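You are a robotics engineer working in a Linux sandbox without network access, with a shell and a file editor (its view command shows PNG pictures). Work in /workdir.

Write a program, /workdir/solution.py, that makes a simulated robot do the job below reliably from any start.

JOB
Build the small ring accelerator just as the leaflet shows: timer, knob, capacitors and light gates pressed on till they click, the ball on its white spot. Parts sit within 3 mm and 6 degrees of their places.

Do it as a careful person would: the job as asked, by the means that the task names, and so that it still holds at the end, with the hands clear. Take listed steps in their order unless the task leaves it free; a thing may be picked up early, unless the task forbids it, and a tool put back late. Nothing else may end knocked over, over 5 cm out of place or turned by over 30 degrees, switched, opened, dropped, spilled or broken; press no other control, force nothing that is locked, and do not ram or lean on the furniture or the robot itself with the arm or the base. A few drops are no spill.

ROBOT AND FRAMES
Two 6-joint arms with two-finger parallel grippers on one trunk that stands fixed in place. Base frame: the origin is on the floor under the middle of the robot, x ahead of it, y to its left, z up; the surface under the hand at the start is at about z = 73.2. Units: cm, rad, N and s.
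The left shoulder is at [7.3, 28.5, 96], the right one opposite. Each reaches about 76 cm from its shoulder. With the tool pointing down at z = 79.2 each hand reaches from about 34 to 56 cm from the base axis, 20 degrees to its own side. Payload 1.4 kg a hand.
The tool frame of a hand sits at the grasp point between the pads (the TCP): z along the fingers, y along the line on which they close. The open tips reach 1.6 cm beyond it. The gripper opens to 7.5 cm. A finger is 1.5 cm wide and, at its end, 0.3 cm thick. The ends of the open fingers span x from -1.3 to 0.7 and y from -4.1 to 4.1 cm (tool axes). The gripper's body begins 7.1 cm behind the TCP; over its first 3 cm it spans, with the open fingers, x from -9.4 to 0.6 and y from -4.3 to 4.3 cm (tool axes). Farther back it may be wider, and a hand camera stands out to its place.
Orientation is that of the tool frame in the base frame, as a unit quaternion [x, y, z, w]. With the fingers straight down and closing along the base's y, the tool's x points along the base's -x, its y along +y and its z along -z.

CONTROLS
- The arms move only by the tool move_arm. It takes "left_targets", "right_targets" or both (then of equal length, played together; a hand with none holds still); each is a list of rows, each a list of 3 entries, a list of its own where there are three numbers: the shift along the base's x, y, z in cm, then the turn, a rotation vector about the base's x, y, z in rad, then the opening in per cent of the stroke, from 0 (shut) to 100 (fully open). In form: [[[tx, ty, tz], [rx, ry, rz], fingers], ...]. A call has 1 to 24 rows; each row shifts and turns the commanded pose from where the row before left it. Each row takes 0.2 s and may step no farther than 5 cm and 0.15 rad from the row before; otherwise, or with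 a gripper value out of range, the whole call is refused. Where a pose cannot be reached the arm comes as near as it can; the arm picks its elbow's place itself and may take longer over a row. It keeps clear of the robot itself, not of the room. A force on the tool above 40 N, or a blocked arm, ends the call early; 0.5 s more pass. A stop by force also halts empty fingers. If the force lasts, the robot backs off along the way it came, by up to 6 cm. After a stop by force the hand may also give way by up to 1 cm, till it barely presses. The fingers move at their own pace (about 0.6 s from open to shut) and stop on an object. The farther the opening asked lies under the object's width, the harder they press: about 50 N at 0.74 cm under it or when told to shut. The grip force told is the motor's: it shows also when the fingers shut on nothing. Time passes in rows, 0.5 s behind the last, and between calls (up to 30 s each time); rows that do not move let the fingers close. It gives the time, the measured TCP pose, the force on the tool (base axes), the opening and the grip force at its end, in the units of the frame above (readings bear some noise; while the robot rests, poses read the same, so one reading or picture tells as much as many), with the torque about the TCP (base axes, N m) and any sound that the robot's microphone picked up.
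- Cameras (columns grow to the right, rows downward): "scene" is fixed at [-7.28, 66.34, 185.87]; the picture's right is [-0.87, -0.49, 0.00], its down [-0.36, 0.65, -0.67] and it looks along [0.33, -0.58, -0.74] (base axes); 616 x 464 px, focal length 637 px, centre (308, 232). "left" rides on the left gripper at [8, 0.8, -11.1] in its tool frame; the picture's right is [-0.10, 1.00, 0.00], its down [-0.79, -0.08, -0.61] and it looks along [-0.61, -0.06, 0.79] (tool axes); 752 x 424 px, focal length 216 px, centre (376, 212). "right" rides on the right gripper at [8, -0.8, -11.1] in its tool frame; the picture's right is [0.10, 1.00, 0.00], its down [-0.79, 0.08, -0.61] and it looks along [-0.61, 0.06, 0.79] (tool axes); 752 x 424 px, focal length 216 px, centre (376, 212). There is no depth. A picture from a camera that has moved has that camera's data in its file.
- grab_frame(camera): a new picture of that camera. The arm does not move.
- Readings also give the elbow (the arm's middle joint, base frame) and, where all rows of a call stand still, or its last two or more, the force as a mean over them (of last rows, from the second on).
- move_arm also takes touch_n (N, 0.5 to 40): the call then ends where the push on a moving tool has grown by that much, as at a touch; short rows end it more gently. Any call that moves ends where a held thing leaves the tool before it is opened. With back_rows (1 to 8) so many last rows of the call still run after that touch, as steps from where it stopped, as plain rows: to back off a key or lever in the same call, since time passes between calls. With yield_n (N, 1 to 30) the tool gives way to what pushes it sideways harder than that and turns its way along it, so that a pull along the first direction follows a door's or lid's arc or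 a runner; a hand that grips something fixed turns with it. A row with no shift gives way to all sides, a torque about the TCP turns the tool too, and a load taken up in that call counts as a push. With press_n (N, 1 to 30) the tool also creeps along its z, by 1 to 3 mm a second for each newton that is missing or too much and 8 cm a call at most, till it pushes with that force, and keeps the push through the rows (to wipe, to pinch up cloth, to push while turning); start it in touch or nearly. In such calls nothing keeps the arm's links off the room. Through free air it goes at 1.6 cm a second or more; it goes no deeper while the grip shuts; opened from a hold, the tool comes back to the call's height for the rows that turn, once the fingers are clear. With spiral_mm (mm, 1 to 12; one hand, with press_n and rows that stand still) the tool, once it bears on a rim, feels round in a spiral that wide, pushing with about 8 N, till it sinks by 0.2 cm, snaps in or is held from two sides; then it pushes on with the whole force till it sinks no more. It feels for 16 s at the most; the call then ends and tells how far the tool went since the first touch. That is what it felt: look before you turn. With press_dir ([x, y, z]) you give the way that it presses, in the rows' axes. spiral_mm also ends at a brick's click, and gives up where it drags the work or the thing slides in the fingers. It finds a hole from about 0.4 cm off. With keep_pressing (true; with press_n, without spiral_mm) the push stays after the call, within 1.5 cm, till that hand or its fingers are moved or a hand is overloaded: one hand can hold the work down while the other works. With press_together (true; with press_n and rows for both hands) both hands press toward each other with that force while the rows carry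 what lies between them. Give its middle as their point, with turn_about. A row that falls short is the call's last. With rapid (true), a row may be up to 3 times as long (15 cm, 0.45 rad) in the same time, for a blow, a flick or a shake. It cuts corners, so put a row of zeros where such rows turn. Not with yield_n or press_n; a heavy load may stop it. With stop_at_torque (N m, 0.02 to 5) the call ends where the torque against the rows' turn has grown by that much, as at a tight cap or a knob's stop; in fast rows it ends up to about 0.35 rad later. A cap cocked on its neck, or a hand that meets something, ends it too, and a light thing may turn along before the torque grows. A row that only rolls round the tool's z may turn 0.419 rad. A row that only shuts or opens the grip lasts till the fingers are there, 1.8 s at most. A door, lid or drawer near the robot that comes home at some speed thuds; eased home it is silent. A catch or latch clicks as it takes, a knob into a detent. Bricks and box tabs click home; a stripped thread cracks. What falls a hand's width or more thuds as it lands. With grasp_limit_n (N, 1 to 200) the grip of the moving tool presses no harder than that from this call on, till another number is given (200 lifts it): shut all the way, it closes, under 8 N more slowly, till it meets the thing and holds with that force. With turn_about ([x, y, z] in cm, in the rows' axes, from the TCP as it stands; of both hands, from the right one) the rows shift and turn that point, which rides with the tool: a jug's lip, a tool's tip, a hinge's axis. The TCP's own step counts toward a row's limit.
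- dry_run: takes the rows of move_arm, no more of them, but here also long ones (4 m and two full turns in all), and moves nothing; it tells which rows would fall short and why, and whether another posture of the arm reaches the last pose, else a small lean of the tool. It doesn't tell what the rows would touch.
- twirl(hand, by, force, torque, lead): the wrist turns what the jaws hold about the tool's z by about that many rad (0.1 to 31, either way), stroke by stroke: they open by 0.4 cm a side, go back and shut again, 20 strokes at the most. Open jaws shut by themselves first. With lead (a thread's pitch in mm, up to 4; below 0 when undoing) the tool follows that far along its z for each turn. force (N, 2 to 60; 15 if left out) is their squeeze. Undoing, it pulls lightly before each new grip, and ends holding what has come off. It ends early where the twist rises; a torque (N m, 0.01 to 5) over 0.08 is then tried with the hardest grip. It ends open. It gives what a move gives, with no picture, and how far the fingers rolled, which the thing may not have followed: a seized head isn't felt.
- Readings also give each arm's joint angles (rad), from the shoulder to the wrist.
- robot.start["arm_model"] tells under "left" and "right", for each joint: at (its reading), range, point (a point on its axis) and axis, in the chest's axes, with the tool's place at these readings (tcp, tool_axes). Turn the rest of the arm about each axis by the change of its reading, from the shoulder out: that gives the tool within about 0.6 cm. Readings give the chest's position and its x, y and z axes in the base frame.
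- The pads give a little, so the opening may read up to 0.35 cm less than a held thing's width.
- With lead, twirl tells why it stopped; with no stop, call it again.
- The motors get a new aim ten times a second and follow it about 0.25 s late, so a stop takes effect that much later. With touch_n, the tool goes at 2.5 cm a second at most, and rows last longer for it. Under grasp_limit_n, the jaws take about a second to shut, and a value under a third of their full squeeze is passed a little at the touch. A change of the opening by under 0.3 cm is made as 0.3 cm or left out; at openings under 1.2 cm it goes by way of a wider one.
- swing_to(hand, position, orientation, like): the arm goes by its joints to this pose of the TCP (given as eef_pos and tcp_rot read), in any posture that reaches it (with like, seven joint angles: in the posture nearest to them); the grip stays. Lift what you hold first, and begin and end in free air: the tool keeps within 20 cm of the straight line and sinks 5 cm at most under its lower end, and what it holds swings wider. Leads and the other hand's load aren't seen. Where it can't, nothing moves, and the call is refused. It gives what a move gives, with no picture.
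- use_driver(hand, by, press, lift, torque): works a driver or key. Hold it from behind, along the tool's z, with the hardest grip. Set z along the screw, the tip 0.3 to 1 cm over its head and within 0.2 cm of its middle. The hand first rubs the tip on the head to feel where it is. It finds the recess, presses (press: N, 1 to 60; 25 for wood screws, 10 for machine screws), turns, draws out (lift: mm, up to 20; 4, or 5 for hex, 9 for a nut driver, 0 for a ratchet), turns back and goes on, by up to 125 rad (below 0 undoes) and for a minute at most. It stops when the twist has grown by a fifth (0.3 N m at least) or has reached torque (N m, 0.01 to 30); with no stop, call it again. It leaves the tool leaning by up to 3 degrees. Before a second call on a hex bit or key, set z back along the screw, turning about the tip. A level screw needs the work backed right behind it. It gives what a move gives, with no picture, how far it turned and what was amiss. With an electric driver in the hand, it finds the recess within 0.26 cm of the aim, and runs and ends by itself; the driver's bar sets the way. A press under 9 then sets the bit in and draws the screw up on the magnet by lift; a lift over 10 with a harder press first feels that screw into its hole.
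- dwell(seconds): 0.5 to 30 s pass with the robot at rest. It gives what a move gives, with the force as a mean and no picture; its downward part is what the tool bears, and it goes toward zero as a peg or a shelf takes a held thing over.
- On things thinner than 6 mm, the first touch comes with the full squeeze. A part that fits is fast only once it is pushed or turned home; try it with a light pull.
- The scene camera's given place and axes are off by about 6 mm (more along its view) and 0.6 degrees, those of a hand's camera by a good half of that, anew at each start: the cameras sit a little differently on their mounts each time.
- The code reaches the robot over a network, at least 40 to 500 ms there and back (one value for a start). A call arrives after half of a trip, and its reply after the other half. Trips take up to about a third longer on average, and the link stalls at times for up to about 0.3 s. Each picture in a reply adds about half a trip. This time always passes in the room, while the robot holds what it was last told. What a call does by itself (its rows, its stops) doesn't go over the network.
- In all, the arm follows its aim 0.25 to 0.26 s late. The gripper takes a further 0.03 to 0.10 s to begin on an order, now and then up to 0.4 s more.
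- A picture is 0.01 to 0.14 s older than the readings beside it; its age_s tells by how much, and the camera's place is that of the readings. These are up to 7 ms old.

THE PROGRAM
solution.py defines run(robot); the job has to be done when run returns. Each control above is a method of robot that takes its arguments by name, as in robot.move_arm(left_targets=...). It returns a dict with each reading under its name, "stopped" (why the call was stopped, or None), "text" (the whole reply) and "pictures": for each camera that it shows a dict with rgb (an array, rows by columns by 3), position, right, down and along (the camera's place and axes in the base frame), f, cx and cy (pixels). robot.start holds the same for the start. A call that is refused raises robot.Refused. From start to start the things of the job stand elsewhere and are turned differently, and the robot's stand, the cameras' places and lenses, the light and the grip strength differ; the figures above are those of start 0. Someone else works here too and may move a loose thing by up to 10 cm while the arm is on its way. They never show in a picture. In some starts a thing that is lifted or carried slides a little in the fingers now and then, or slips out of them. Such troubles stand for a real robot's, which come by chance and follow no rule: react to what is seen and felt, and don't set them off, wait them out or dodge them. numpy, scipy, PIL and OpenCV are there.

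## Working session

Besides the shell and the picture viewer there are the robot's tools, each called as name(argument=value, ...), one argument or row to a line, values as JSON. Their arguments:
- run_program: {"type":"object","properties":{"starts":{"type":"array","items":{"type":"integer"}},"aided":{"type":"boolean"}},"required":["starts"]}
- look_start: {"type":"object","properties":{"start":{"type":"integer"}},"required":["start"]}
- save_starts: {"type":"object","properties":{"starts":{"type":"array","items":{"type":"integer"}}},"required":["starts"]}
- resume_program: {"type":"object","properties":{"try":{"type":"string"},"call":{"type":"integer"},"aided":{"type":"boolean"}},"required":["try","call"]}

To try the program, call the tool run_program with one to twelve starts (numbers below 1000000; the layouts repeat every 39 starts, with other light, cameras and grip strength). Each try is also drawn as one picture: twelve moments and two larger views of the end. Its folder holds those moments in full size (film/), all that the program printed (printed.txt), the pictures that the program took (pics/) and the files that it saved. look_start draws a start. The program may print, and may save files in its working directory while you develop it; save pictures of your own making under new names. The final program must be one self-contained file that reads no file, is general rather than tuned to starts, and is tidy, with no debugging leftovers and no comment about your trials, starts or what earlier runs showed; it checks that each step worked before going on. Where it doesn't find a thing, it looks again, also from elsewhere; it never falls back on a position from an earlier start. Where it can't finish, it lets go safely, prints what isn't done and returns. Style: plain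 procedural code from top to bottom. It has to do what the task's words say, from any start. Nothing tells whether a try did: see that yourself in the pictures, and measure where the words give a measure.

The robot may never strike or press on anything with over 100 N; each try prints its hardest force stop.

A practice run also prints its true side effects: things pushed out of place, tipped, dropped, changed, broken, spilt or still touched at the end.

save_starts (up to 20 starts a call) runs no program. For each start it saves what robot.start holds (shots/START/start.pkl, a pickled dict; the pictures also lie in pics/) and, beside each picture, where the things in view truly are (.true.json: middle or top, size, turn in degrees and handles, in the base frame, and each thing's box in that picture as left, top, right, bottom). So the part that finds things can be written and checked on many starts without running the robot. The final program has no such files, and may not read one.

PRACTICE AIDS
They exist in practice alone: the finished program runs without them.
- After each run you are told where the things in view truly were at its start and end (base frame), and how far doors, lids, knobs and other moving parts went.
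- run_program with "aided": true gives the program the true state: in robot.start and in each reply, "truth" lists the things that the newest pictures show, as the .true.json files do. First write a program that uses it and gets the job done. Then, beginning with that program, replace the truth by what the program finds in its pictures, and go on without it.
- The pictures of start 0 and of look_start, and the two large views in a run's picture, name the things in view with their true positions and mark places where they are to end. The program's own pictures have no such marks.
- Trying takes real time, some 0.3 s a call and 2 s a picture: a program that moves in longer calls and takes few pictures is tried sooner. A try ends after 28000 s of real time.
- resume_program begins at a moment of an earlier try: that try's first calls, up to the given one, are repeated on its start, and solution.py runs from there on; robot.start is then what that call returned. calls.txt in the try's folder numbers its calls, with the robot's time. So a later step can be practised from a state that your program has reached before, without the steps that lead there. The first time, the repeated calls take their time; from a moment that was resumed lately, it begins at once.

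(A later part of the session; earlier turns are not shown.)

```bash
cd /workdir; cat src/7_act.py
```

```text
# ---------------------------------------------------------------- keeping track of the parts

BY_SIZE = [BLUE_COIL, ORANGE_COIL, TIMER, CAPACITOR, CURVE, CLIP, DISC, GATE, KNOB, BALL]


def gather(views):
    for view, part in itertools.product(views, lost_parts()):
        if part.kind is BALL and BALL.name in world.upset and not loose(ORANGE_COIL):
            search_track(view, part)
    for kind in BY_SIZE:
        collect(views, kind)
    for part, view in itertools.product(world.parts, views):
        if part.kind is CAPACITOR and part.pose is not None and part.top_known < 1:
            note_print(view, part)


def seek(kinds, spots):
    """Looks at one spot after another, each from its direction, while parts of these kinds are lost."""
    for x, y, direction in spots:
        if not any(part.kind in kinds for part in lost_parts()):
            return
        with suppress(Trouble):
            gather([look_at(np.array([x, y, MAT_TOP + 1]), 22, direction)])


def seek_nearby():
    """Looks for parts that have just been lost, round where they were last."""
    for part in lost_parts():
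        if part.last is not None:
            seek([part.kind], [(*part.last[:2], direction) for direction in ((0, 0, -1), (0, 0.6, -1), (0, -0.6, -1))])
            part.last = None


def seek_everywhere(kinds):
    front, back, right, left = world.mat
    ys = sorted(np.linspace(right + 10, left - 6, 6), key=lambda y: -y if kinds[0] in (CURVE, CLIP) else y)
    seek(kinds, [(x, y, direction) for direction in ((0.2, 0, -1), (0.3, 0.6, -1), (0.3, -0.6, -1))
                 for side in (ys[:3], ys[3:]) for x in (back + 3, front + 7, (front + back) / 2) for y in side])


def survey():
    """Finds the board, calibrates both arms on it, and finds the mat, the fixtures and the parts."""
    find_board()
    views = []
    for arm in world.arms[::-1]:
        views += calibrate(arm, 7)
    x, y, _ = world.state[BOARD.slot]
    for arm in world.arms:
        for ahead, aside in ((-7, 26), (13, 26), (13, 44), (-7, 44)):
            with suppress(Trouble):
                views.insert(0, look_at(np.array([x + ahead, y - arm.side * aside, MAT_TOP]), 26, arms=[arm]))
                track_board(views[0])
    for view in views:
        view.pose = camera_at(view.arm, view.q)
    world.mat = find_mat(views)
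    world.leaflet, world.spools = find_fixtures(views)
    world.fixed = fixed_relief()
    world.parts = [Record(kind=kind, pose=None, last=None, place=None, blame=0, stops=0, failures=0, misses=0,
                          doubted=[], vain_pushes=[]) for kind in BY_SIZE for _ in kind.places or [None]]
    gather(views)
    for kinds in ([CURVE, CLIP], [kind for kind in STEPS if kind not in (CURVE, CLIP)]):
        seek_everywhere(kinds)


def laid_down(kind, T):
    """The resting pose nearest to T."""
    rest = max(kind.rests, key=lambda rest: rest[2, :3] @ T[2, :3])
    R, (x, y, _) = T @ inverse(rest), middle_of(kind, T)
    return shift(x, y, ground_height(x, y)) @ turn("z", np.arctan2(R[1, 0] - R[0, 1], R[0, 0] + R[1, 1])) @ rest


def lose(part, T):
    part.last, part.pose = middle_of(part.kind, T), None


def recheck(view, part, thorough):
    """Fits a loose part afresh near where it was; if thorough, in whichever way it may lie there."""
    kind, back = part.kind, inverse(view.pose)
    middle = middle_of(kind, back @ part.pose)
    evidence, screens = setting(view, part, back @ part.pose)
    T, reach = laid_down(kind, part.pose), int(view.focal / middle[2]) + 1
    starts = [slid(view, kind, T, likeness(view, kind, back @ T, evidence, reach)[1]), part.pose]
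    fit = max((fit_resting(view, kind, start, evidence, screens) for start in starts[:1 + thorough]), key=lambda f: f.merit)
    if thorough:
        other = search_part(view, kind, evidence, project(view, middle), reach, screens, fit.match < 0.62 or kind.name in world.upset)
        if other and other.merit > fit.merit + 0.02:
            return other
    return fit


def update(part, fit):
    """Takes over a new fit, keeping what is known of a capacitor's top."""
    along = part.pose[:3, 2] @ fit.pose[:3, 2]
    part.pose, part.doubt = fit.pose, fit.doubt
    if part.kind is CAPACITOR and along < -0.8:
        swap_ends(part)
    elif along < 0.8:
        part.top_known = 0.0
    usual = part.kind.rests[:part.kind.usual_rests] @ part.kind.twins[:, None]
    if (usual[..., 2, :3] @ fit.pose[2, :3]).max() < 0.8:
        world.upset.add(part.kind.name)


def in_track(part):
    return part.kind is BALL and part.pose[2, 3] > BOARD_TOP + 2


def review(view, target):
    """Brings the target and its neighbours up to date; those that are not there count as lost."""
    if in_track(target) and search_track(view, target) is not None:
        return
    track_mat(view, screens_of(view, surroundings(view)))
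    centre = middle_of(target.kind, target.pose)
    near = [part for part in world.parts if part.pose is not None and norm(middle_of(part.kind, part.pose) - centre) < 16]
    for part in sorted(near, key=lambda part: part is target):
        if part is target or shows(view, middle_of(part.kind, part.pose)):
            fit = recheck(view, part, part is target)
            note("  recheck", part.kind.name, part is target, fit.match, fit.score, stride(part.pose, fit.pose) * [10, 10, 10, 57, 57, 57])
            if part is target: show("hover", view, part.kind.shape, Record(pose=inverse(view.pose) @ fit.pose, score=fit.match))
            if fit.match > (max(0.58 - 0.03 * part.failures, 0.43) if part is target else 0.72) and fit.score > 0.42:
                update(part, fit)
            elif part is target or fit.match < 0.2:
                lose(part, part.pose)
    gather([view])


def find_top(part):
    """Looks at the ends of a capacitor till it is clear which one bears the print."""
    for side in (1, -1, 1, -1):
        if part.pose is not None and part.top_known < 0.3:
            review(look_at(middle_of(part.kind, part.pose), 17, side * part.pose[:3, 2] + [0, 0, -0.9]), part)


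# ---------------------------------------------------------------- taking and setting down

def holds(arm, width):
    return abs(arm.opening - width + 0.1) < 0.55


def height_over(arm, T):
    return tool_now(arm)[2, 3] - T[2, 3]


def above(arm, T, height):
    """The pose so far above T, or as far as the arm can go."""
    poses = shift(z=height * np.array([1, 0.75, 0.5, 0.35])) @ T
    return poses[(slack(joints_for(arm, poses)) > 0.02).argmax()]


def approach(move):
    """Looks at the part from above its grasp, and makes sure that the planned move still suits."""
    arm, part, before = move.arm, move.part, move.part.pose
    withdraw(arm)
    arm.grip = min(move.width + move.play, STROKE)
    travel(arm, above(arm, part.pose @ move.grasp @ move.skew, 5))
    review(snap(arm), part)
    if part.pose is None:
        raise Trouble("the part is not where it was")
    twin = min(part.kind.twins, key=lambda twin: norm(gap(before, part.pose @ twin)[3:]))
    part.pose, part.doubt = part.pose @ twin, restated(part.doubt, inverse(twin))
    T = part.pose @ move.grasp @ move.skew
    room = headroom(widened(relief(part), 0.2), carry(T, hand_cloud(arm, arm.grip)))
    if norm(gap(before, part.pose) * [1, 1, 1, 6, 6, 6]) > 2 or room < 0.02 or slack(joints_for(arm, T)) < -0.05:
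        raise Trouble("the grasp does not suit the part as it lies")


def look_between(arm, part):
    """Brings the part's pose up to date by a picture from its grasp, and gives the covariance."""
    view = snap(arm)
    seen = inverse(view.pose) @ part.pose
    fit = refit(view, part, seen, part.doubt + spread(0.05, 0.3 * DEG), resting_doubt(part.kind, part.pose, 0.4), [seen])
    show("grasp", view, part.kind.shape, fit)
    if fit.match < 0.35 and fit.score < 0.4 or fit.score < 0.2:
        if part.failures < 3:
            raise Trouble("the part does not show between the fingers")
        # Other parts may hide it from so low down; then it is left to the fingers to tell.
        return part.doubt + spread(0.15, 2 * DEG)
    part.pose = view.pose @ fit.pose
    return fit.doubt


def straddle(arm, part, grasp):
    """Brings the open fingers from above to the grasp, and gives the covariance of the part's pose."""
    T = part.pose @ grasp
    if lower(arm, T, 0, 0.8):
        ease(arm, arm.free_lag)
        if height_over(arm, T) > 0.35:
            raise Trouble("the fingers have met something")
    settle(arm, T, 2, 0.2, 2)
    doubt = look_between(arm, part)
    settle(arm, part.pose @ grasp, 2, 0.24, 4, 0.9)
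    if part.kind is BALL:
        # In the track, the tips reach the ball's middle only when they touch the walls.
        lower(arm, part.pose @ grasp, -0.7, 0.3)
        ease(arm, arm.free_lag)
    return doubt


def straddle_ball(arm, ball, grasp):
    """Sets the fingertips down on either side of the ball, and gives the covariance of its pose.

    A picture hardly tells how far off the ball lies; the height at which the tips meet the ground does.
    """
    sight_line = (ball.pose - camera_at(arm, arm.q))[:3, 3]
    for depth in (0.33, 0.28, 0.22, 0.15):
        T = ball.pose @ pose((0, 0, 0), grasp[:3, :3]) @ shift(-0.05, 0, 0.4 - FINGER_TIP)
        if not lower(arm, T, 0.6, 0.8):
            settle(arm, shift(z=height_over(arm, T)) @ T, 1, 0.15, 3)
            lower(arm, T, -1.6, 0.3)
        ease(arm, arm.free_lag)
        error = headroom(relief(ball), carry(tool_now(arm), hand_cloud(arm, arm.opening)))
        if abs(error) > 1:
            raise Trouble("the fingers have not met the ground")
        height = ground_height(*ball.pose[:2, 3]) + BALL_RADIUS + error
        ball.pose = shift(*sight_line * (height - ball.pose[2, 3]) / sight_line[2]) @ ball.pose
        doubt = look_between(arm, ball)
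        x, y, z = (inverse(tool_now(arm)) @ ball.pose)[:3, 3]
        note("SLID touch", error, x, y, FINGER_TIP - z, arm.force)
        if abs(x + 0.15) < 0.8 - depth and abs(y) < 0.35 and z < FINGER_TIP - depth:
            return doubt
        rise(arm, 0.7)
    raise Trouble("the fingertips do not get round the ball")


def take(move):
    """Grips the part and notes how it sits in the hand."""
    arm, part, grasp = move.arm, move.part, move.grasp @ move.skew
    T = part.pose @ grasp
    settle(arm, shift(z=height_over(arm, T)) @ T, 2, 0.4, 2)
    doubt = (straddle_ball if part.kind is BALL and not in_track(part) else straddle)(arm, part, grasp)
    set_grip(arm, 0, grasp_limit_n=part.kind.squeeze)
    note("  shut", arm.opening, world.reply[arm.name + "_finger_force"], gap(grasp, inverse(part.pose) @ tool_now(arm)) * [10, 10, 10, 57, 57, 57])
    if not holds(arm, move.width):
        set_grip(arm, move.width + move.play)
        raise Trouble("the fingers have not shut on the part")
    # The pads centre the part between them and turn it to lie flat on them.
    offset = gap(move.grasp, inverse(part.pose) @ tool_now(arm)) * [1, 0, 1, 0, 1, 0]
    arm.in_hand = arm.usual_hold = inverse(move.grasp @ nudge(offset))
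    seating = spread((0.04, 0.06, 0.04), np.array([1.2, 1.2, 2.2]) * DEG) * (1 + 30 * (move.play > PLAY["take"]))
    arm.hold_doubt = doubt + restated(seating, move.grasp @ shift(z=1))
    arm.load, arm.width, arm.origin, part.pose = part, move.width, part.pose, None


def leave_shelf(arm):
    """Brings a part that has lain under the robot's shelf out from there."""
    x, y, _ = carry(tool_now(arm) @ arm.in_hand, arm.load.kind.shape.points).T
    depth = SHELF_EDGE + 2 - x[abs(y) < SHELF_HALF + 2].min(initial=np.inf)
    if depth > 0:
        T = shift(z=3.8) @ tool_now(arm)
        glide(arm, T)
        glide(arm, shift(x=depth) @ T)


def swung_fit(view, fit):
    """A clearly better fit of the part in the hand, swung far round between the pads, if there is one."""
    arm, kind = view.arm, view.arm.load.kind
    pads = inverse(calibration(arm)[1]) @ shift(z=0.8)
    evidence, screens = setting(view, arm.load, fit.pose, 0.5)
    poses = [pads @ shift(x, 0, z) @ turn("y", angle * DEG) @ shift(z=-0.8) @ arm.usual_hold
             for angle in range(-90, 91, 15) for x in (-0.7, 0, 0.7) for z in (-0.7, 0, 0.7)]
    for T in sorted(poses, key=lambda T: -likeness(view, kind, T, evidence, 3)[0])[:6]:
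        doubt = restated(spread((0.4, 0.04, 0.4), np.array([1.5, 10, 1.5]) * DEG), inverse(T) @ pads)
        other = fit_part(view, kind, T, doubt, evidence, screens)
        if other.match > 0.6 and other.merit > fit.merit + (0 if fit.match > 0.6 else 0.25):
            fit, other.shifted = other, True
    return fit


def study_load(view):
    """Fits the part in the hand, allowing for it having slid the way its weight pulls, now or when it was lifted."""
    arm, hold = view.arm, view.arm.usual_hold
    if not holds(arm, arm.width):
        raise Trouble("the part has left the fingers")
    mount, pads = calibration(arm)[1], shift(z=1)
    downs = np.c_[[-arm.origin[2, :3], -(tool_now(arm) @ hold)[2, :3]], np.zeros((2, 3))]
    tight = arm.hold_doubt + 0.1 ** 2 * downs.T @ downs
    swing = restated(spread((0.1, 0.04, 0.1), np.array([1.5, 6, 1.5]) * DEG), inverse(hold) @ pads)
    wide = arm.hold_doubt + 0.4 ** 2 * downs.T @ downs + swing
    starts = [inverse(mount) @ pads @ turn("y", angle * DEG) @ inverse(pads) @ hold @ nudge(slide * downs.mean(0))
              for angle in (0, -9, 9) for slide in (0, 0.3, 0.6)]
    fit = refit(view, arm.load, starts[0], tight, wide, starts)
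    if fit.match < 0.5:
        fit = swung_fit(view, fit)
    show("hand", view, arm.load.kind.shape, fit)
    arm.in_hand = mount @ fit.pose
    if fit.shifted:
        note("  SLID", gap(hold, arm.in_hand) * [10, 10, 10, 57, 57, 57])
        arm.usual_hold, arm.hold_doubt = arm.in_hand, 2 * fit.doubt


def tool_for(arm, end):
    """The tool pose that brings the part in the hand to a pose close by."""
    T = end @ inverse(arm.in_hand)
    if norm(gap(tool_now(arm), T)[3:]) > 20 * DEG:
        raise Trouble("the part has turned in the fingers")
    return T


def let_go(arm):
    """Opens the fingers as wide as there is room for, and draws them up."""
    part, T, heights = arm.load, tool_now(arm), widened(relief(), 0.2)
    plays = [play for play in (1.8, 1.3, 0.9) if headroom(heights, carry(T, hand_cloud(arm, arm.width + play))) > 0]
    set_grip(arm, arm.width + max(plays, default=PLAY["place"]))
    part.pose, arm.load = T @ arm.in_hand, None
    withdraw(arm, 4)


def set_down(arm, end):
    """Sets the part in the hand down on the table."""
    part = arm.load
    travel(arm, above(arm, end @ inverse(arm.in_hand), 2.5))
    view = snap(arm)
    track_mat(view, screens_of(view, surroundings(view)))
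    study_load(view)
    T = tool_for(arm, end)
    if headroom(relief(), carry(T, hand_cloud(arm, arm.opening))) < -0.35:
        raise Trouble("the hand would come down before the part")
    if not lower(arm, T, 0.6, 0.8):
        settle(arm, shift(z=0.6) @ T, 5, 0.25, 3)
        lower(arm, T, -0.8, 0.3, 0.15)
    ease(arm, arm.free_lag)
    note("  set down", stride(tool_now(arm), T) * [10, 10, 10, 57, 57, 57])
    if tool_now(arm)[2, 3] > T[2, 3] + 0.95:
        raise Trouble("something lies under the part")
    let_go(arm)
    part.pose = laid_down(part.kind, part.pose)
    part.stops += 1


def push(part):
    """Pushes a part that no grasp suits a little way along the table with the tips of the shut fingers."""
    kind, middle = part.kind, middle_of(part.kind, part.pose)
    plan = None if kind is BALL else plan_push(part)
    if plan is None:
        review(look_at(middle, 17), part)
        raise Trouble("no grasp suits the part")
    arm, T, way = plan
    note("MOVE drag", kind.name, arm.name, middle, way, T[:3, 2], T[:3, 0], carry(T, [(0, 0, FINGER_TIP)])[0] - middle)
    withdraw(arm)
    set_grip(arm, 0)
    travel(arm, above(arm, T, 3))
    review(snap(arm), part)
    if part.pose is None or norm(middle_of(kind, part.pose) - middle) > 1.5:
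        return
    T = shift(*middle_of(kind, part.pose) - middle) @ T
    settle(arm, shift(z=height_over(arm, T)) @ T, 1, 0.2, 3)
    on_top = carry(T, [(0, 0, FINGER_TIP)])[0, 2] > middle[2]
    lower(arm, T, -0.7 if on_top else -0.3, 0.5)
    T, first = pose(np.r_[T[:2, 3], tool_now(arm)[2, 3]], T[:3, :3]), lag(arm)
    for share in np.linspace(0.25, 1, 4):
        if glide(arm, shift(*share * way) @ T) or norm((lag(arm) - first)[:3]) > 2.5:
            break
        note("  dragged", stride(T, tool_now(arm)) * [10, 10, 10, 57, 57, 57], arm.force)
    ease(arm, arm.free_lag)
    part.pose = shift(*0.5 * (tool_now(arm) - T)[:2, 3]) @ part.pose
    withdraw(arm, 3)
    review(look_at(middle_of(kind, part.pose), 17), part)
    stayed = part.pose is not None and norm(middle_of(kind, part.pose) - middle) < 1.2
    part.vain_pushes = part.vain_pushes + [way] if stayed else []


def recover(arm):
    """After trouble, leaves the hand empty and clear of the work."""
    wait(0.5)
    part = arm.load
    for choose in (stop_for_load, lambda arm: arm.origin):
        try:
            if arm.load is not None and holds(arm, arm.width):
                set_down(arm, choose(arm))
        except Trouble as trouble:
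            note("TROUBLE in recovery", trouble)
    if arm.load is not None:
        T = tool_now(arm)
        if holds(arm, arm.width):
            glide(arm, shift(z=MAT_TOP - T[2, 3]) @ T, touch_n=8)
            set_grip(arm, arm.width + PLAY["take"])
        world.upset.add(part.kind.name)
        lose(part, T @ arm.in_hand)
        arm.load = None
    if not arm.parked:
        withdraw(arm)


# ---------------------------------------------------------------- building

def board_in(view):
    """The board's pose as this view shows it."""
    screens = screens_of(view, surroundings(view, built=False))[2:]
    fit = track_board(view, screens)
    if fit is None:
        unsettle(BOARD, 0.4, 1.5 * DEG)
        fit = track_board(view, screens) or search_board(view)
    if fit is None:
        world.board_lost = True
        raise Trouble("the board is not where it was")
    return view.pose @ fit.pose


def sight(move):
    """The tool pose that puts the part in the hand on its place, by a picture of both."""
    view = snap(move.arm)
    study_load(view)
    return tool_for(move.arm, board_in(view) @ move.place @ move.twin)


def learn_from_touch(arm, T):
    """Corrects the hold and the tool's goal by the height at which the part has met a rim.

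    A picture is least sure along its line of sight, so that is where the error is put.
    """
    error = min(height_over(arm, T) - arm.load.kind.rims, key=abs)
    if not 0.07 < abs(error) < 0.45:
        return T
    sight_line = arm.in_hand[:3, 3] - calibration(arm)[1][:3, 3]
    change = shift(*sight_line * (error - 0.07 * np.sign(error)) / max(-T[2, :3] @ sight_line, 5))
    arm.in_hand, arm.usual_hold = change @ arm.in_hand, change @ arm.usual_hold
    return T @ inverse(change)


def feel_in(arm, T, floor, depth):
    """Circles about the goal, ever wider, with the command so far below the tool, till the part has sunk to a height."""
    radius, goal = 0.35, T
    for _ in range(12):
        height = height_over(arm, T)
        if world.clicked or height < floor or radius > 0.85:
            return
        step = stride(tool_now(arm), goal).clip(-0.3, 0.3)
        step[2] = arm.free_lag[2] - depth - lag(arm)[2]
        circle(arm, step, radius)
        note("   circled", radius, stride(tool_now(arm), T) * [10, 10, 10, 57, 57, 57], "lag", (lag(arm) - arm.free_lag)[:3] * 10, arm.force)
        radius += 0.12
        if height - height_over(arm, T) > 0.15:
            radius, goal = 0.3, pose(tool_now(arm)[:3, 3], T[:3, :3])


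def press_home(arm, T, force):
    """Pushes ever harder, keeping the tool upright, till the part clicks."""
    while not world.clicked and arm.force[2] < force and arm.free_lag[2] - lag(arm)[2] < 7 and height_over(arm, T) > -0.7:
        note("   press", stride(tool_now(arm), T) * [10, 10, 10, 57, 57, 57], "lag", (lag(arm) - arm.free_lag)[:3] * 10, arm.force)
        if send(arm, [stride(tool_now(arm), pose(tool_now(arm)[:3, 3] - [0, 0, 0.7], T[:3, :3])), np.zeros(6)]):
            break
    note("   pressed", world.clicked, stride(tool_now(arm), T) * [10, 10, 10, 57, 57, 57], arm.force)


def draw_out(arm, T, height):
    """Lifts a part that has not gone home, shaking it loose if it jams; tells whether it has come free."""
    for radius in (0.3, 0.5, 0.5):
        if not rise(arm, max(height - height_over(arm, T), 0.3)):
            return True
        circle(arm, np.array([0, 0, 0.9, 0, 0, 0]), radius)
        ease(arm, arm.free_lag)
    return False


def insert(move):
    """Brings the part in the hand onto its place, and gives the tool's goal; the part is still held afterwards."""
    arm, kind = move.arm, move.part.kind
    size, hover, seated = 0.8 * kind.radius, kind.engage + kind.drop + 0.35, kind.drop + 0.3
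    aside = shift(*move.end[:3, 0] * kind.berth)
    travel(arm, above(arm, move.end @ move.twin @ inverse(arm.in_hand), hover + 1.2))
    T = sight(move)
    settle(arm, aside @ shift(z=hover + 0.9) @ T, size, 0.25, 3)
    free = True
    for attempt, force in enumerate((26, 29, 32, 35)):
        if free and not lower(arm, aside @ T, hover + 0.2, 0.5):
            T = sight(move)
            settle(arm, aside @ shift(z=hover) @ T, size, 0.07, 6)
            if not (kind.berth and lower(arm, aside @ T, kind.engage - 0.5, 0.3)):
                lower(arm, T, -0.6, 0.3, min(kind.engage, PIN_HEIGHT) - 0.4)
        note("  held at", stride(tool_now(arm), T) * [10, 10, 10, 57, 57, 57], world.clicked)
        if not world.clicked and seated < height_over(arm, T) < hover + 0.1:
            T = learn_from_touch(arm, T)
            # A capacitor needs a push from its socket's rim on, so a light touch does not find the socket.
            if kind is not CAPACITOR:
                feel_in(arm, T, seated, 0.35)
            elif attempt:
                feel_in(arm, T, 0.45, 1.3)
            note("  felt", stride(tool_now(arm), T) * [10, 10, 10, 57, 57, 57], world.clicked, arm.force)
        if kind.clicks and height_over(arm, T) < (hover + 0.1 if kind is CAPACITOR else max(seated, kind.engage - 0.45)):
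            press_home(arm, T, force)
        sunk = height_over(arm, T) < max(seated, 0.6)
        ease(arm, arm.free_lag)
        if world.clicked if kind.clicks else sunk:
            return T
        T = sight(move)
        note("  stuck", stride(tool_now(arm), T) * [10, 10, 10, 57, 57, 57])
        free = draw_out(arm, T, hover + 0.7)
    if free:
        raise Trouble("the part does not go onto its place")


def cage_ball(arm, T):
    """Lets the ball drop into the track and come to rest between the barely opened fingers."""
    settle(arm, shift(z=height_over(arm, T)) @ T, 0.5, 0.07, 6)
    set_grip(arm, arm.width + 0.3)
    wait(1)
    note("  caged", arm.opening, stride(tool_now(arm), T) * [10, 10, 10, 57, 57, 57])


def assign(part, place):
    """Counts a part as built in on a place or, without one, as loose."""
    part.pose, part.place = None, place
    built = [(other.kind.shape, other.place) for other in world.parts if other.place is not None]
    world.built = joined([(BARE_BOARD, shift())] + built)


def check_seat(view, part):
    """A part that the view does not show on its place is loose again, where it lies."""
    T = inverse(view.pose) @ board_in(view) @ part.place
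    fit = refit(view, part, T, spread(0.05, 0.7 * DEG), spread(0.5, 8 * DEG), [T, T @ shift(z=0.6)])
    show("seat", view, part.kind.shape, fit)
    note("  seat", fit.match, fit.score, gap(T, fit.pose) * [10, 10, 10, 57, 57, 57])
    if fit.match < 0.4 or norm(gap(T, fit.pose) * [1, 1, 1, 3, 3, 1]) > 0.35:
        assign(part, None)
        part.pose, part.doubt = view.pose @ fit.pose, fit.doubt
        raise Trouble("the part does not sit on its place")


def check_ball(view, ball):
    """The ball is loose again unless it shows on its spot, in this view or else in one from the side."""
    spot = ball.place
    assign(ball, None)
    lose(ball, board_pose() @ spot)
    for side in (0, 1, -1):
        found = search_track(look_at(ball.last, 17, 0.6 * side * board_pose()[:3, 1] - [0, 0, 1]) if side else view, ball)
        if found is not None and norm((found - spot)[:2, 3]) < 0.17:
            return assign(ball, spot)
        if found is not None and side:
            break
    world.upset.add(BALL.name)
    raise Trouble("the ball does not lie on its spot")


def build_in(move):
    """Puts the part in the hand on its place. A click vouches for it; all others are looked at."""
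    world.clicked = False
    try:
        T = insert(move)
        if move.part.kind is BALL:
            cage_ball(move.arm, T)
    except Trouble:
        if not (move.part.kind.clicks and world.clicked):
            raise
    let_go(move.arm)
    assign(move.part, move.place)
    if move.part.kind is BALL:
        check_ball(snap(move.arm), move.part)
    elif not (move.part.kind.clicks and world.clicked):
        check_seat(snap(move.arm), move.part)


def perform(move):
    part = move.part
    note("MOVE", part.kind.name, move.arm.name, middle_of(part.kind, part.pose), move.width, move.play, "to", move.end[:3, 3], move.place is not None, move.cost, (part.pose @ move.grasp)[:3, 2])
    part.blame = part.blame + part.failures * blame_for(move)
    approach(move)
    take(move)
    part.misses = 0
    leave_shelf(move.arm)
    if move.place is None:
        set_down(move.arm, move.end @ move.twin)
    else:
        build_in(move)
    part.blame = 0


def advance(part):
    """One move toward building a part in."""
    if part.kind.colour == "pale" and part.misses > 2:
        # Much else is pale, so what cannot be gripped may not be the part at all.
        lose(part, part.pose)
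        part.misses, part.doubted = 0, part.doubted + [part.last]
        return
    part.failures += 1
    part.misses += 1
    if part.kind is CAPACITOR:
        find_top(part)
    if part.pose is None:
        return
    move = plan_move(part, free_places(part.kind))
    if move is None:
        other = in_the_way(part)
        move = other and plan_move(other, [])
    if move is None or move.play > PLAY["take"] and part.failures % 4 == 3:
        push(part)
    else:
        perform(move)
    part.failures -= 1


def loose(kind):
    return [part for part in world.parts if part.kind is kind and part.place is None]


def build(kind):
    """Builds in all parts of a kind, taking each up afresh after trouble."""
    for _ in range(16 + 8 * len(kind.places)):
        if not loose(kind):
            return
        try:
            if world.board_lost:
                find_board()
            seek_nearby()
            found = [part for part in loose(kind) if part.pose is not None]
            if found:
                advance(min(found, key=lambda part: (part.failures, -part.stops, norm(part.pose[:2, 3] - board_pose()[:2, 3]))))
            else:
                seek_everywhere([kind])
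                for part in loose(kind):
                    if part.pose is None:
                        world.upset.add(kind.name)
                        part.doubted = []
        except Trouble as trouble:
            note("TROUBLE", trouble)
            for arm in world.arms:
                recover(arm)
        if checkpoint(kind): return
```

```bash
cd /workdir; cat src/1_core.py src/8_run.py; cat dev/hooks.py dev/t_a.py dev/t_b.py
```

```text
"""Builds the small ring accelerator from its kit.

The hand cameras find the board and the parts by their colours and edges. Pictures of the
board also calibrate each arm. A planner picks grasps, with stops on the mat where a part
has to be turned over or handed to the other arm. Lengths are in cm, angles in rad.
"""
import itertools
from contextlib import suppress
from functools import partial
from types import SimpleNamespace as Record

import cv2
import numpy as np
from scipy.spatial import ConvexHull
from scipy.spatial.transform import Rotation

PI = np.pi
DEG = PI / 180
MAT_TOP = 73.2
MAT_THICKNESS = 0.2
BOARD_TOP = MAT_TOP + 1.0
STROKE = 7.5

world = Record()


class Trouble(Exception):
    """A step has not worked and has to be taken up afresh."""


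# ---------------------------------------------------------------- poses (4 x 4 matrices)

def shift(x=0.0, y=0.0, z=0.0):
    x, y, z = np.broadcast_arrays(x, y, z)
    T = np.tile(np.eye(4), x.shape + (1, 1))
    T[..., 0, 3], T[..., 1, 3], T[..., 2, 3] = x, y, z
    return T


def turn(axis, angle):
    i, j = {"x": (1, 2), "y": (2, 0), "z": (0, 1)}[axis]
    T = np.tile(np.eye(4), np.shape(angle) + (1, 1))
    T[..., i, i] = T[..., j, j] = np.cos(angle)
    T[..., j, i] = np.sin(angle)
    T[..., i, j] = -np.sin(angle)
    return T


def pose(position, axes):
    T = np.eye(4)
    u, _, v = np.linalg.svd(np.asarray(axes, float))
    T[:3, :3], T[:3, 3] = u @ v, position
    return T


def inverse(T):
    return np.linalg.inv(T)


def carry(T, points):
    """The points, moved by one pose or by each of several."""
    return np.asarray(points, float) @ np.swapaxes(T[..., :3, :3], -1, -2) + T[..., None, :3, 3]


def nudge(step):
    """The pose of a shift and a rotation vector."""
    T = shift(*step[:3])
    T[:3, :3] = cv2.Rodrigues(np.array(step[3:], float))[0]
    return T


def gap(A, B):
    """The shift and rotation vector that lead from A to B, in the axes of A."""
    T = inverse(A) @ B
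    return np.r_[T[:3, 3], Rotation.from_matrix(T[:3, :3]).as_rotvec()]


def stride(A, B):
    """The shift and rotation vector that lead from A to B, in the outer axes."""
    return (gap(A, B).reshape(2, 3) @ A[:3, :3].T).ravel()


def moved(T, step):
    """The pose after a shift and a turn about its own origin, in the outer axes."""
    return shift(*(T[:3, 3] + step[:3])) @ nudge(np.r_[0, 0, 0, step[3:]]) @ shift(*-T[:3, 3]) @ T


def adjoint(T):
    """Takes a small step from the inner axes of T to the outer ones."""
    R = T[:3, :3]
    return np.block([[R, np.cross(T[:3, 3], R.T).T], [np.zeros((3, 3)), R]])


def spread(length, angle):
    """The covariance of a small step; each argument is one deviation or three."""
    return np.diag(np.r_[np.broadcast_to(length, 3), np.broadcast_to(angle, 3)] ** 2)


def restated(covariance, T):
    return adjoint(T) @ covariance @ adjoint(T).T


def norm(v):
    return np.linalg.norm(v, axis=-1)


def unit(v):
    return v / np.maximum(norm(v), 1e-9)[..., None]


# ---------------------------------------------------------------- the arms' kinematics

JOINT_RANGE = np.array([[-2.57, 3.0], [-1.52, 2.04], [0.05, 3.04], [-1.525, 1.525], [0.045, 3.09], [-2.05, 2.05]])
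# With its elbow any straighter than this, the arm shakes.
LEAST_ELBOW = 0.5
UPPER_ARM, FOREARM, WRIST_LINK, WRIST_TO_TCP = 26.4, (-6.0, 0, 24.5), 7.4, (4.4, 0, 16.63)
# An arm's errors: six joint offsets, its base's pose, its camera's pose, and the sag of three joints.
ERROR_SPREAD = np.r_[np.array([0.8, 0.8, 0.8, 2.8, 2, 2.5]) * DEG, 1.1, 0.5, 0.6, np.array([0.25, 0.7, 0.05]) * DEG,
                     [0.4] * 3, [0.4 * DEG] * 3, np.array([0.3, 0.8, 1.5]) * DEG]
USUAL_SAG = np.array([0.45, 0.6, 2.0]) * DEG


def link_frames(arm, q):
    """The frames of elbow, wrist pitch, wrist yaw and tool on the arm's own base."""
    q = np.moveaxis(q, -1, 0)
    elbow = turn("z", arm.side * q[0]) @ shift(x=2) @ turn("y", q[1]) @ shift(z=UPPER_ARM)
    pitch = elbow @ turn("y", q[2]) @ shift(*FOREARM)
    yaw = pitch @ turn("y", q[3]) @ shift(z=WRIST_LINK)
    tool = yaw @ turn("x", arm.side * (q[4] - PI / 2)) @ turn("z", arm.side * q[5]) @ shift(*WRIST_TO_TCP)
    return elbow, pitch, yaw, tool


def solve_joints(arm, T, least_bend=0.0):
    """The joint angles for tool poses on the arm's own base; beyond its reach, the arm points toward them."""
    R = T[..., :3, :3]
    x, y, z = np.moveaxis(T[..., :3, 3] - R @ WRIST_TO_TCP, -1, 0)
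    heading = np.arctan2(y, x)
    c, s = np.cos(heading), np.sin(heading)
    pitch = np.arctan2(c * R[..., 0, 2] + s * R[..., 1, 2], R[..., 2, 2]) % (2 * PI)
    across = [c * R[..., 1, k] - s * R[..., 0, k] for k in range(3)]
    out = np.hypot(x, y) - 2 - WRIST_LINK * np.sin(pitch)
    up = z - WRIST_LINK * np.cos(pitch)
    fore = norm(FOREARM)
    cosine = (out ** 2 + up ** 2 - UPPER_ARM ** 2 - fore ** 2) / (2 * UPPER_ARM * fore)
    bend = np.arccos(np.clip(cosine, -1, np.cos(least_bend)))
    shoulder = np.arctan2(out, up) - np.arctan2(fore * np.sin(bend), UPPER_ARM + fore * np.cos(bend))
    elbow = bend - np.arctan2(FOREARM[0], FOREARM[2])
    return np.stack([arm.side * heading, shoulder, elbow, pitch - shoulder - elbow,
                     PI / 2 - arm.side * np.arcsin(np.clip(across[2], -1, 1)),
                     arm.side * np.arctan2(across[0], across[1])], -1)


def calibration(arm, state=None):
    """The arm's true base, its true camera mount and all its errors."""
    errors = (world.state if state is None else state)[arm.slot]
    return arm.base @ nudge(errors[6:12]), arm.mount @ nudge(errors[12:18]), errors


def joint_errors(errors, q):
    """How far the joints truly stand from their readings: offsets, and sag under the arm's weight."""
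    leans = np.sin(np.cumsum(q[..., 1:4], -1) - [0, 0.24, 0]) * [0.87, 0.55, 0.19]
    result = np.zeros(np.shape(q)) + errors[:6]
    result[..., 1:4] += np.cumsum(leans[..., ::-1], -1)[..., ::-1] * (USUAL_SAG + errors[18:])
    return result


def true_frames(arm, q, state=None):
    base, _, errors = calibration(arm, state)
    return [base @ frame for frame in link_frames(arm, q + joint_errors(errors, q))]


def tool_at(arm, q, state=None):
    """Where the tool truly is at these joint readings."""
    return true_frames(arm, q, state)[3]


def camera_at(arm, q, state=None):
    return tool_at(arm, q, state) @ calibration(arm, state)[1]


def joints_for(arm, T, least_bend=0.0):
    """The joint readings at which the tool truly has these poses."""
    base, _, errors = calibration(arm)
    q = solve_joints(arm, inverse(base) @ T, least_bend)
    return q - joint_errors(errors, q - joint_errors(errors, q))


def nearest_joints(arm, T):
    """The joint readings for these poses, or for the nearest ones that the arm can take."""
    return joints_for(arm, T, 0.24).clip(*JOINT_RANGE.T)


def slack(q):
    """How far the joints stay from their limits; below zero where they cannot be had."""
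    return np.minimum(np.minimum(q - JOINT_RANGE[:, 0], JOINT_RANGE[:, 1] - q).min(-1), q[..., 2] - LEAST_ELBOW)


# The landmarks lie level; the filter's state holds their x, y and yaw behind the errors of both arms.
BOARD = Record(slot=np.arange(42, 45), top=BOARD_TOP)
MAT = Record(slot=np.arange(45, 48), top=MAT_TOP)


def landmark_pose(landmark, state=None):
    x, y, yaw = (world.state if state is None else state)[landmark.slot]
    return shift(x, y, landmark.top) @ turn("z", yaw)


def board_pose():
    return landmark_pose(BOARD)


# ---------------------------------------------------------------- the job

def prepare():
    """Surveys the table, and starts over if that fails."""
    for _ in range(2):
        try:
            return survey()
        except Trouble as trouble:
            note("TROUBLE", trouble)
            for arm in world.arms:
                recover(arm)
    survey()


def finish():
    """Leaves both hands empty and clear of the work."""
    for step, arm in itertools.product((recover, park), world.arms):
        try:
            step(arm)
        except (Trouble, world.robot.Refused) as trouble:
            print(f"The {arm.name} hand may not be clear: {trouble}.")


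def run(robot):
    set_up(robot)
    try:
        prepare()
        save_world()
        for kind in STEPS:
            build(kind)
            if loose(kind):
                break
    except (Trouble, robot.Refused) as trouble:
        print(f"Stopped: {trouble}.")
    finally:
        finish()
    missing = [part.kind.name for part in world.parts if part.kind.places and part.place is None]
    if missing or not world.parts:
        print("Not built in:", ", ".join(missing) or "all parts")
    else:
        print("The accelerator is built.")


# ---- development hooks
import pickle, os, time, sys, traceback
np.set_printoptions(precision=2, suppress=True, linewidth=200)
LOG = []
T0 = time.time()
SHOW = Record(n=0, on=True, pic=0, call=0)
def note(*a):
    with open('notes.txt', 'a') as f: print(f"[{time.time()-T0:.0f}s c{SHOW.call} p{SHOW.pic}]", *[round(float(v), 2) if isinstance(v, (float, np.floating)) else v for v in a], file=f if SHOW.on else sys.stdout)
def overlay(view, items, screens=(), z=None, size=520):
    rgb = (view.light.clip(0, 1) ** (1 / 2.2) * 255).astype(np.uint8)
    uvs = [visible_edges(view, s, T, screens).pixels for s, T in items]
    a = np.concatenate(uvs + [np.zeros((0, 2))])
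    if not len(a): a = np.array([[0, 0], view.size])
    crop = np.r_[np.maximum(a.min(0) - 22, 0), np.minimum(a.max(0) + 22, view.size)].astype(int)
    z = z or min(6, size / max(crop[2:] - crop[:2]) if max(crop[2:] - crop[:2]) < 300 else 1.6)
    im = cv2.resize(rgb[crop[1]:crop[3], crop[0]:crop[2]], None, fx=z, fy=z, interpolation=cv2.INTER_CUBIC)
    for uv, col in zip(uvs, [(0, 255, 255), (255, 0, 255), (255, 255, 0)] * 9):
        for u, v in (uv - crop[:2] + .5) * z - .5: cv2.circle(im, (int(round(u * 16)), int(round(v * 16))), 12, col, -1, cv2.LINE_AA, 4)
    return im[::-1, ::-1].copy()
def show(tag, view, shape, fit, screens=()):
    if not SHOW.on or fit is None: return
    os.makedirs('show', exist_ok=True); SHOW.n += 1
    im = overlay(view, [(shape, fit.pose)], screens)
    cv2.putText(im, f"p{SHOW.pic} {tag} {fit.score:.2f}", (4, 16), 0, .5, (255, 255, 255), 1)
    cv2.imwrite(f'show/{SHOW.pic:03d}_{SHOW.n:04d}_{tag}.jpg', im[:, :, ::-1])
class Logged:
    def __init__(s, r):
        s.r = r; s.start = r.start; s.Refused = r.Refused; s.keep('start', {}, r.start)
    def keep(s, name, kw, r):
        d = {k: r[k] for k in r.keys() if k != 'pictures'}; d['call'] = name; d['args'] = kw
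        if r.get('pictures'):
            d['pictures'] = {c: {k: (cv2.imencode('.png', np.asarray(p[k]))[1] if k == 'rgb' else p[k]) for k in p.keys()} for c, p in r['pictures'].items()}
        if hasattr(world, 'state'): d['state'] = world.state.copy()
        if name == 'grab_frame': d['world'] = world_dict()
        with open('log.pkl', 'ab') as f: pickle.dump(d, f)
        if 'truth' in d: SHOW.truth = d['truth']
    def __getattr__(s, name):
        def call(**kw):
            SHOW.call += 1; SHOW.pic += name == 'grab_frame'
            r = getattr(s.r, name)(**kw); s.keep(name, kw, r)
            odd = [l for l in r['text'].split('\n') if l and not l.startswith(('left_', 'right_', 'chest', 'time', 'stops so far', 'right joints', 'left joints', 'head pan')) and 'as much as was asked' not in l]
            if odd and name != 'grab_frame': note('TEXT', odd)
            return r
        return call
_run = run
def run(robot):
    try: _run(Logged(robot))
    except Exception as e: note(traceback.format_exc()); print('CRASH', repr(e))
    import resource; note('END', 'cpu', time.process_time(), 'MB', resource.getrusage(resource.RUSAGE_SELF).ru_maxrss // 1024)
def world_dict():
    d = {k: v for k, v in world.__dict__.items() if k not in ('robot', 'reply', 'built', 'fixed', 'parts', 'arms')}
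    def place(p): return None if p.place is None else [q is p.place for q in p.kind.places].index(True)
    d['parts'] = [{**p.__dict__, 'kind': p.kind.name, 'place': place(p), 'blame': 0} for p in world.parts]
    d['arms'] = [{**a.__dict__, 'load': None if a.load is None else [p is a.load for p in world.parts].index(True)} for a in world.arms]
    d['SHOW'] = (SHOW.call, SHOW.pic)
    return d
def save_world():
    """a checkpoint to resume from"""
    os.makedirs('cp', exist_ok=True)
    pickle.dump(world_dict(), open(f'cp/{SHOW.call:04d}.pkl', 'wb')); note('CHECKPOINT', SHOW.call)
try: START = int(os.getcwd().split('_start')[-1])
except ValueError: START = 0
CAP = Record(time=1e9, troubles=3)
def checkpoint(kind):
    save_world()
    return time.time() - T0 > CAP.time or sum(p.failures for p in world.parts if p.kind is kind) >= CAP.troubles
def set_up_resume(robot, path):
    load_world(robot, path)
    read_arms(robot.start)
    for arm in world.arms: arm.aim = stated_tool(arm, arm.q)
def load_world(robot, path):
    d = pickle.load(open(path, 'rb')) if isinstance(path, str) else dict(path); SHOW.call, SHOW.pic = d.pop('SHOW')
    world.__dict__.update(d); world.robot = robot
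    world.parts = [Record(**p) for p in d['parts']]
    for p in world.parts:
        p.__dict__.setdefault('vain_pushes', []); p.__dict__.setdefault('doubted', []); p.__dict__.setdefault('misses', 0)
        p.kind = [k for k in BY_SIZE if k.name == p.kind][0]
        if p.place is not None: p.place = p.kind.places[p.place]
    world.arms = [Record(**a) for a in d['arms']]
    for a in world.arms:
        if a.load is not None: a.load = world.parts[a.load]
    world.fixed = fixed_relief()
    world.built = joined([(BARE_BOARD, shift())] + [(p.kind.shape, p.place) for p in world.parts if p.place is not None])


def run(robot):
    CAP.time, CAP.troubles = 4000, 12
    set_up(robot)
    prepare()
    save_world()
    for kind in STEPS:
        needs = {"knob": [TIMER], "light gate": [BLUE_COIL, ORANGE_COIL], "ball": [ORANGE_COIL]}.get(kind.name, [])
        if time.time() - T0 < CAP.time and not any(loose(k) for k in needs): build(kind)
    finish()
    note("MISSING", [part.kind.name for part in world.parts if part.kind.places and part.place is None])


def true_ball():
    return [t['centre'] for t in getattr(SHOW, 'truth', None) or [] if t['name'] == 'running ball']


def awkward(arm, rng, trial):
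    front, back, right, left = world.mat
    kind = Record(**{**vars(BALL), "tools": inverse(arm.in_hand)[None], "widths": np.array([arm.width])})
    levels, a = relief_levels(arm.load), int(arm is world.arms[1])
    for k in range(400):
        which = (trial + START + k // 100) % 4
        if which == 0: x, y, _ = carry(world.leaflet, [(-rng.uniform(0.8, 1.6), rng.uniform(-23, 23), 0)])[0]
        elif which == 1: x, y, _ = carry(landmark_pose(MAT), [(rng.uniform(-17, 22), -MAT_HALF[1] - rng.uniform(0.9, 1.8), 0)])[0]
        elif which == 2: x, y, _ = carry(landmark_pose(MAT), [(MAT_HALF[0] + rng.uniform(0.8, 10), rng.uniform(-48, 20), 0)])[0]
        else: x, y, _ = carry(landmark_pose(MAT), [(-MAT_HALF[0] - rng.uniform(0.8, 1.2), rng.uniform(-48, 0), 0) if rng.random() < .5 else
                                                   (rng.uniform(14, 18.5), rng.uniform(-49, -44), 0)])[0]
        T = shift(x, y, ground_height(x, y) + 0.7)
        if headroom(levels[0], carry(T, [(0, 0, -0.4)])) < 0: continue
        costs, twins = grasp_costs(kind, T, levels, "stop")
        if costs[a, 0] < 12:
            note("MOVE awkward right", which, T[:3, 3], costs[a, 0])
            return T @ kind.twins[twins[a, 0]]
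    return stop_for_load(arm)


def run(robot):
    CAP.time, CAP.troubles = 1300, 8
    set_up(robot)
    prepare()
    save_world()
    ball, rng = loose(BALL)[0], np.random.default_rng(START)
    build(ORANGE_COIL)
    for trial in range(4):
        build(BALL)
        note("SLID placed", ball.place is not None, true_ball(), (board_pose() @ BALL.places[0])[:3, 3])
        if ball.place is None or time.time() - T0 > 1000: break
        assign(ball, None); ball.pose, ball.doubt = board_pose() @ BALL.places[0], spread(0.1, 0.01)
        ball.failures = ball.blame = 0
        for _ in range(3):
            try:
                move = plan_move(ball, [])
                note("MOVE", "ball", move.arm.name, ball.pose[:3, 3], move.index, move.play, move.cost, (ball.pose @ move.grasp)[:3, 2])
                approach(move); take(move)
                set_down(move.arm, awkward(move.arm, rng, trial))
                note("SLID down", ball.pose[:3, 3], true_ball())
                ball.stops = 0
                lose(ball, ball.pose)
                break
            except Trouble as trouble:
                note("TROUBLE", trouble, true_ball())
                for arm in world.arms: recover(arm)
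                if ball.pose is None: break
    finish()
```

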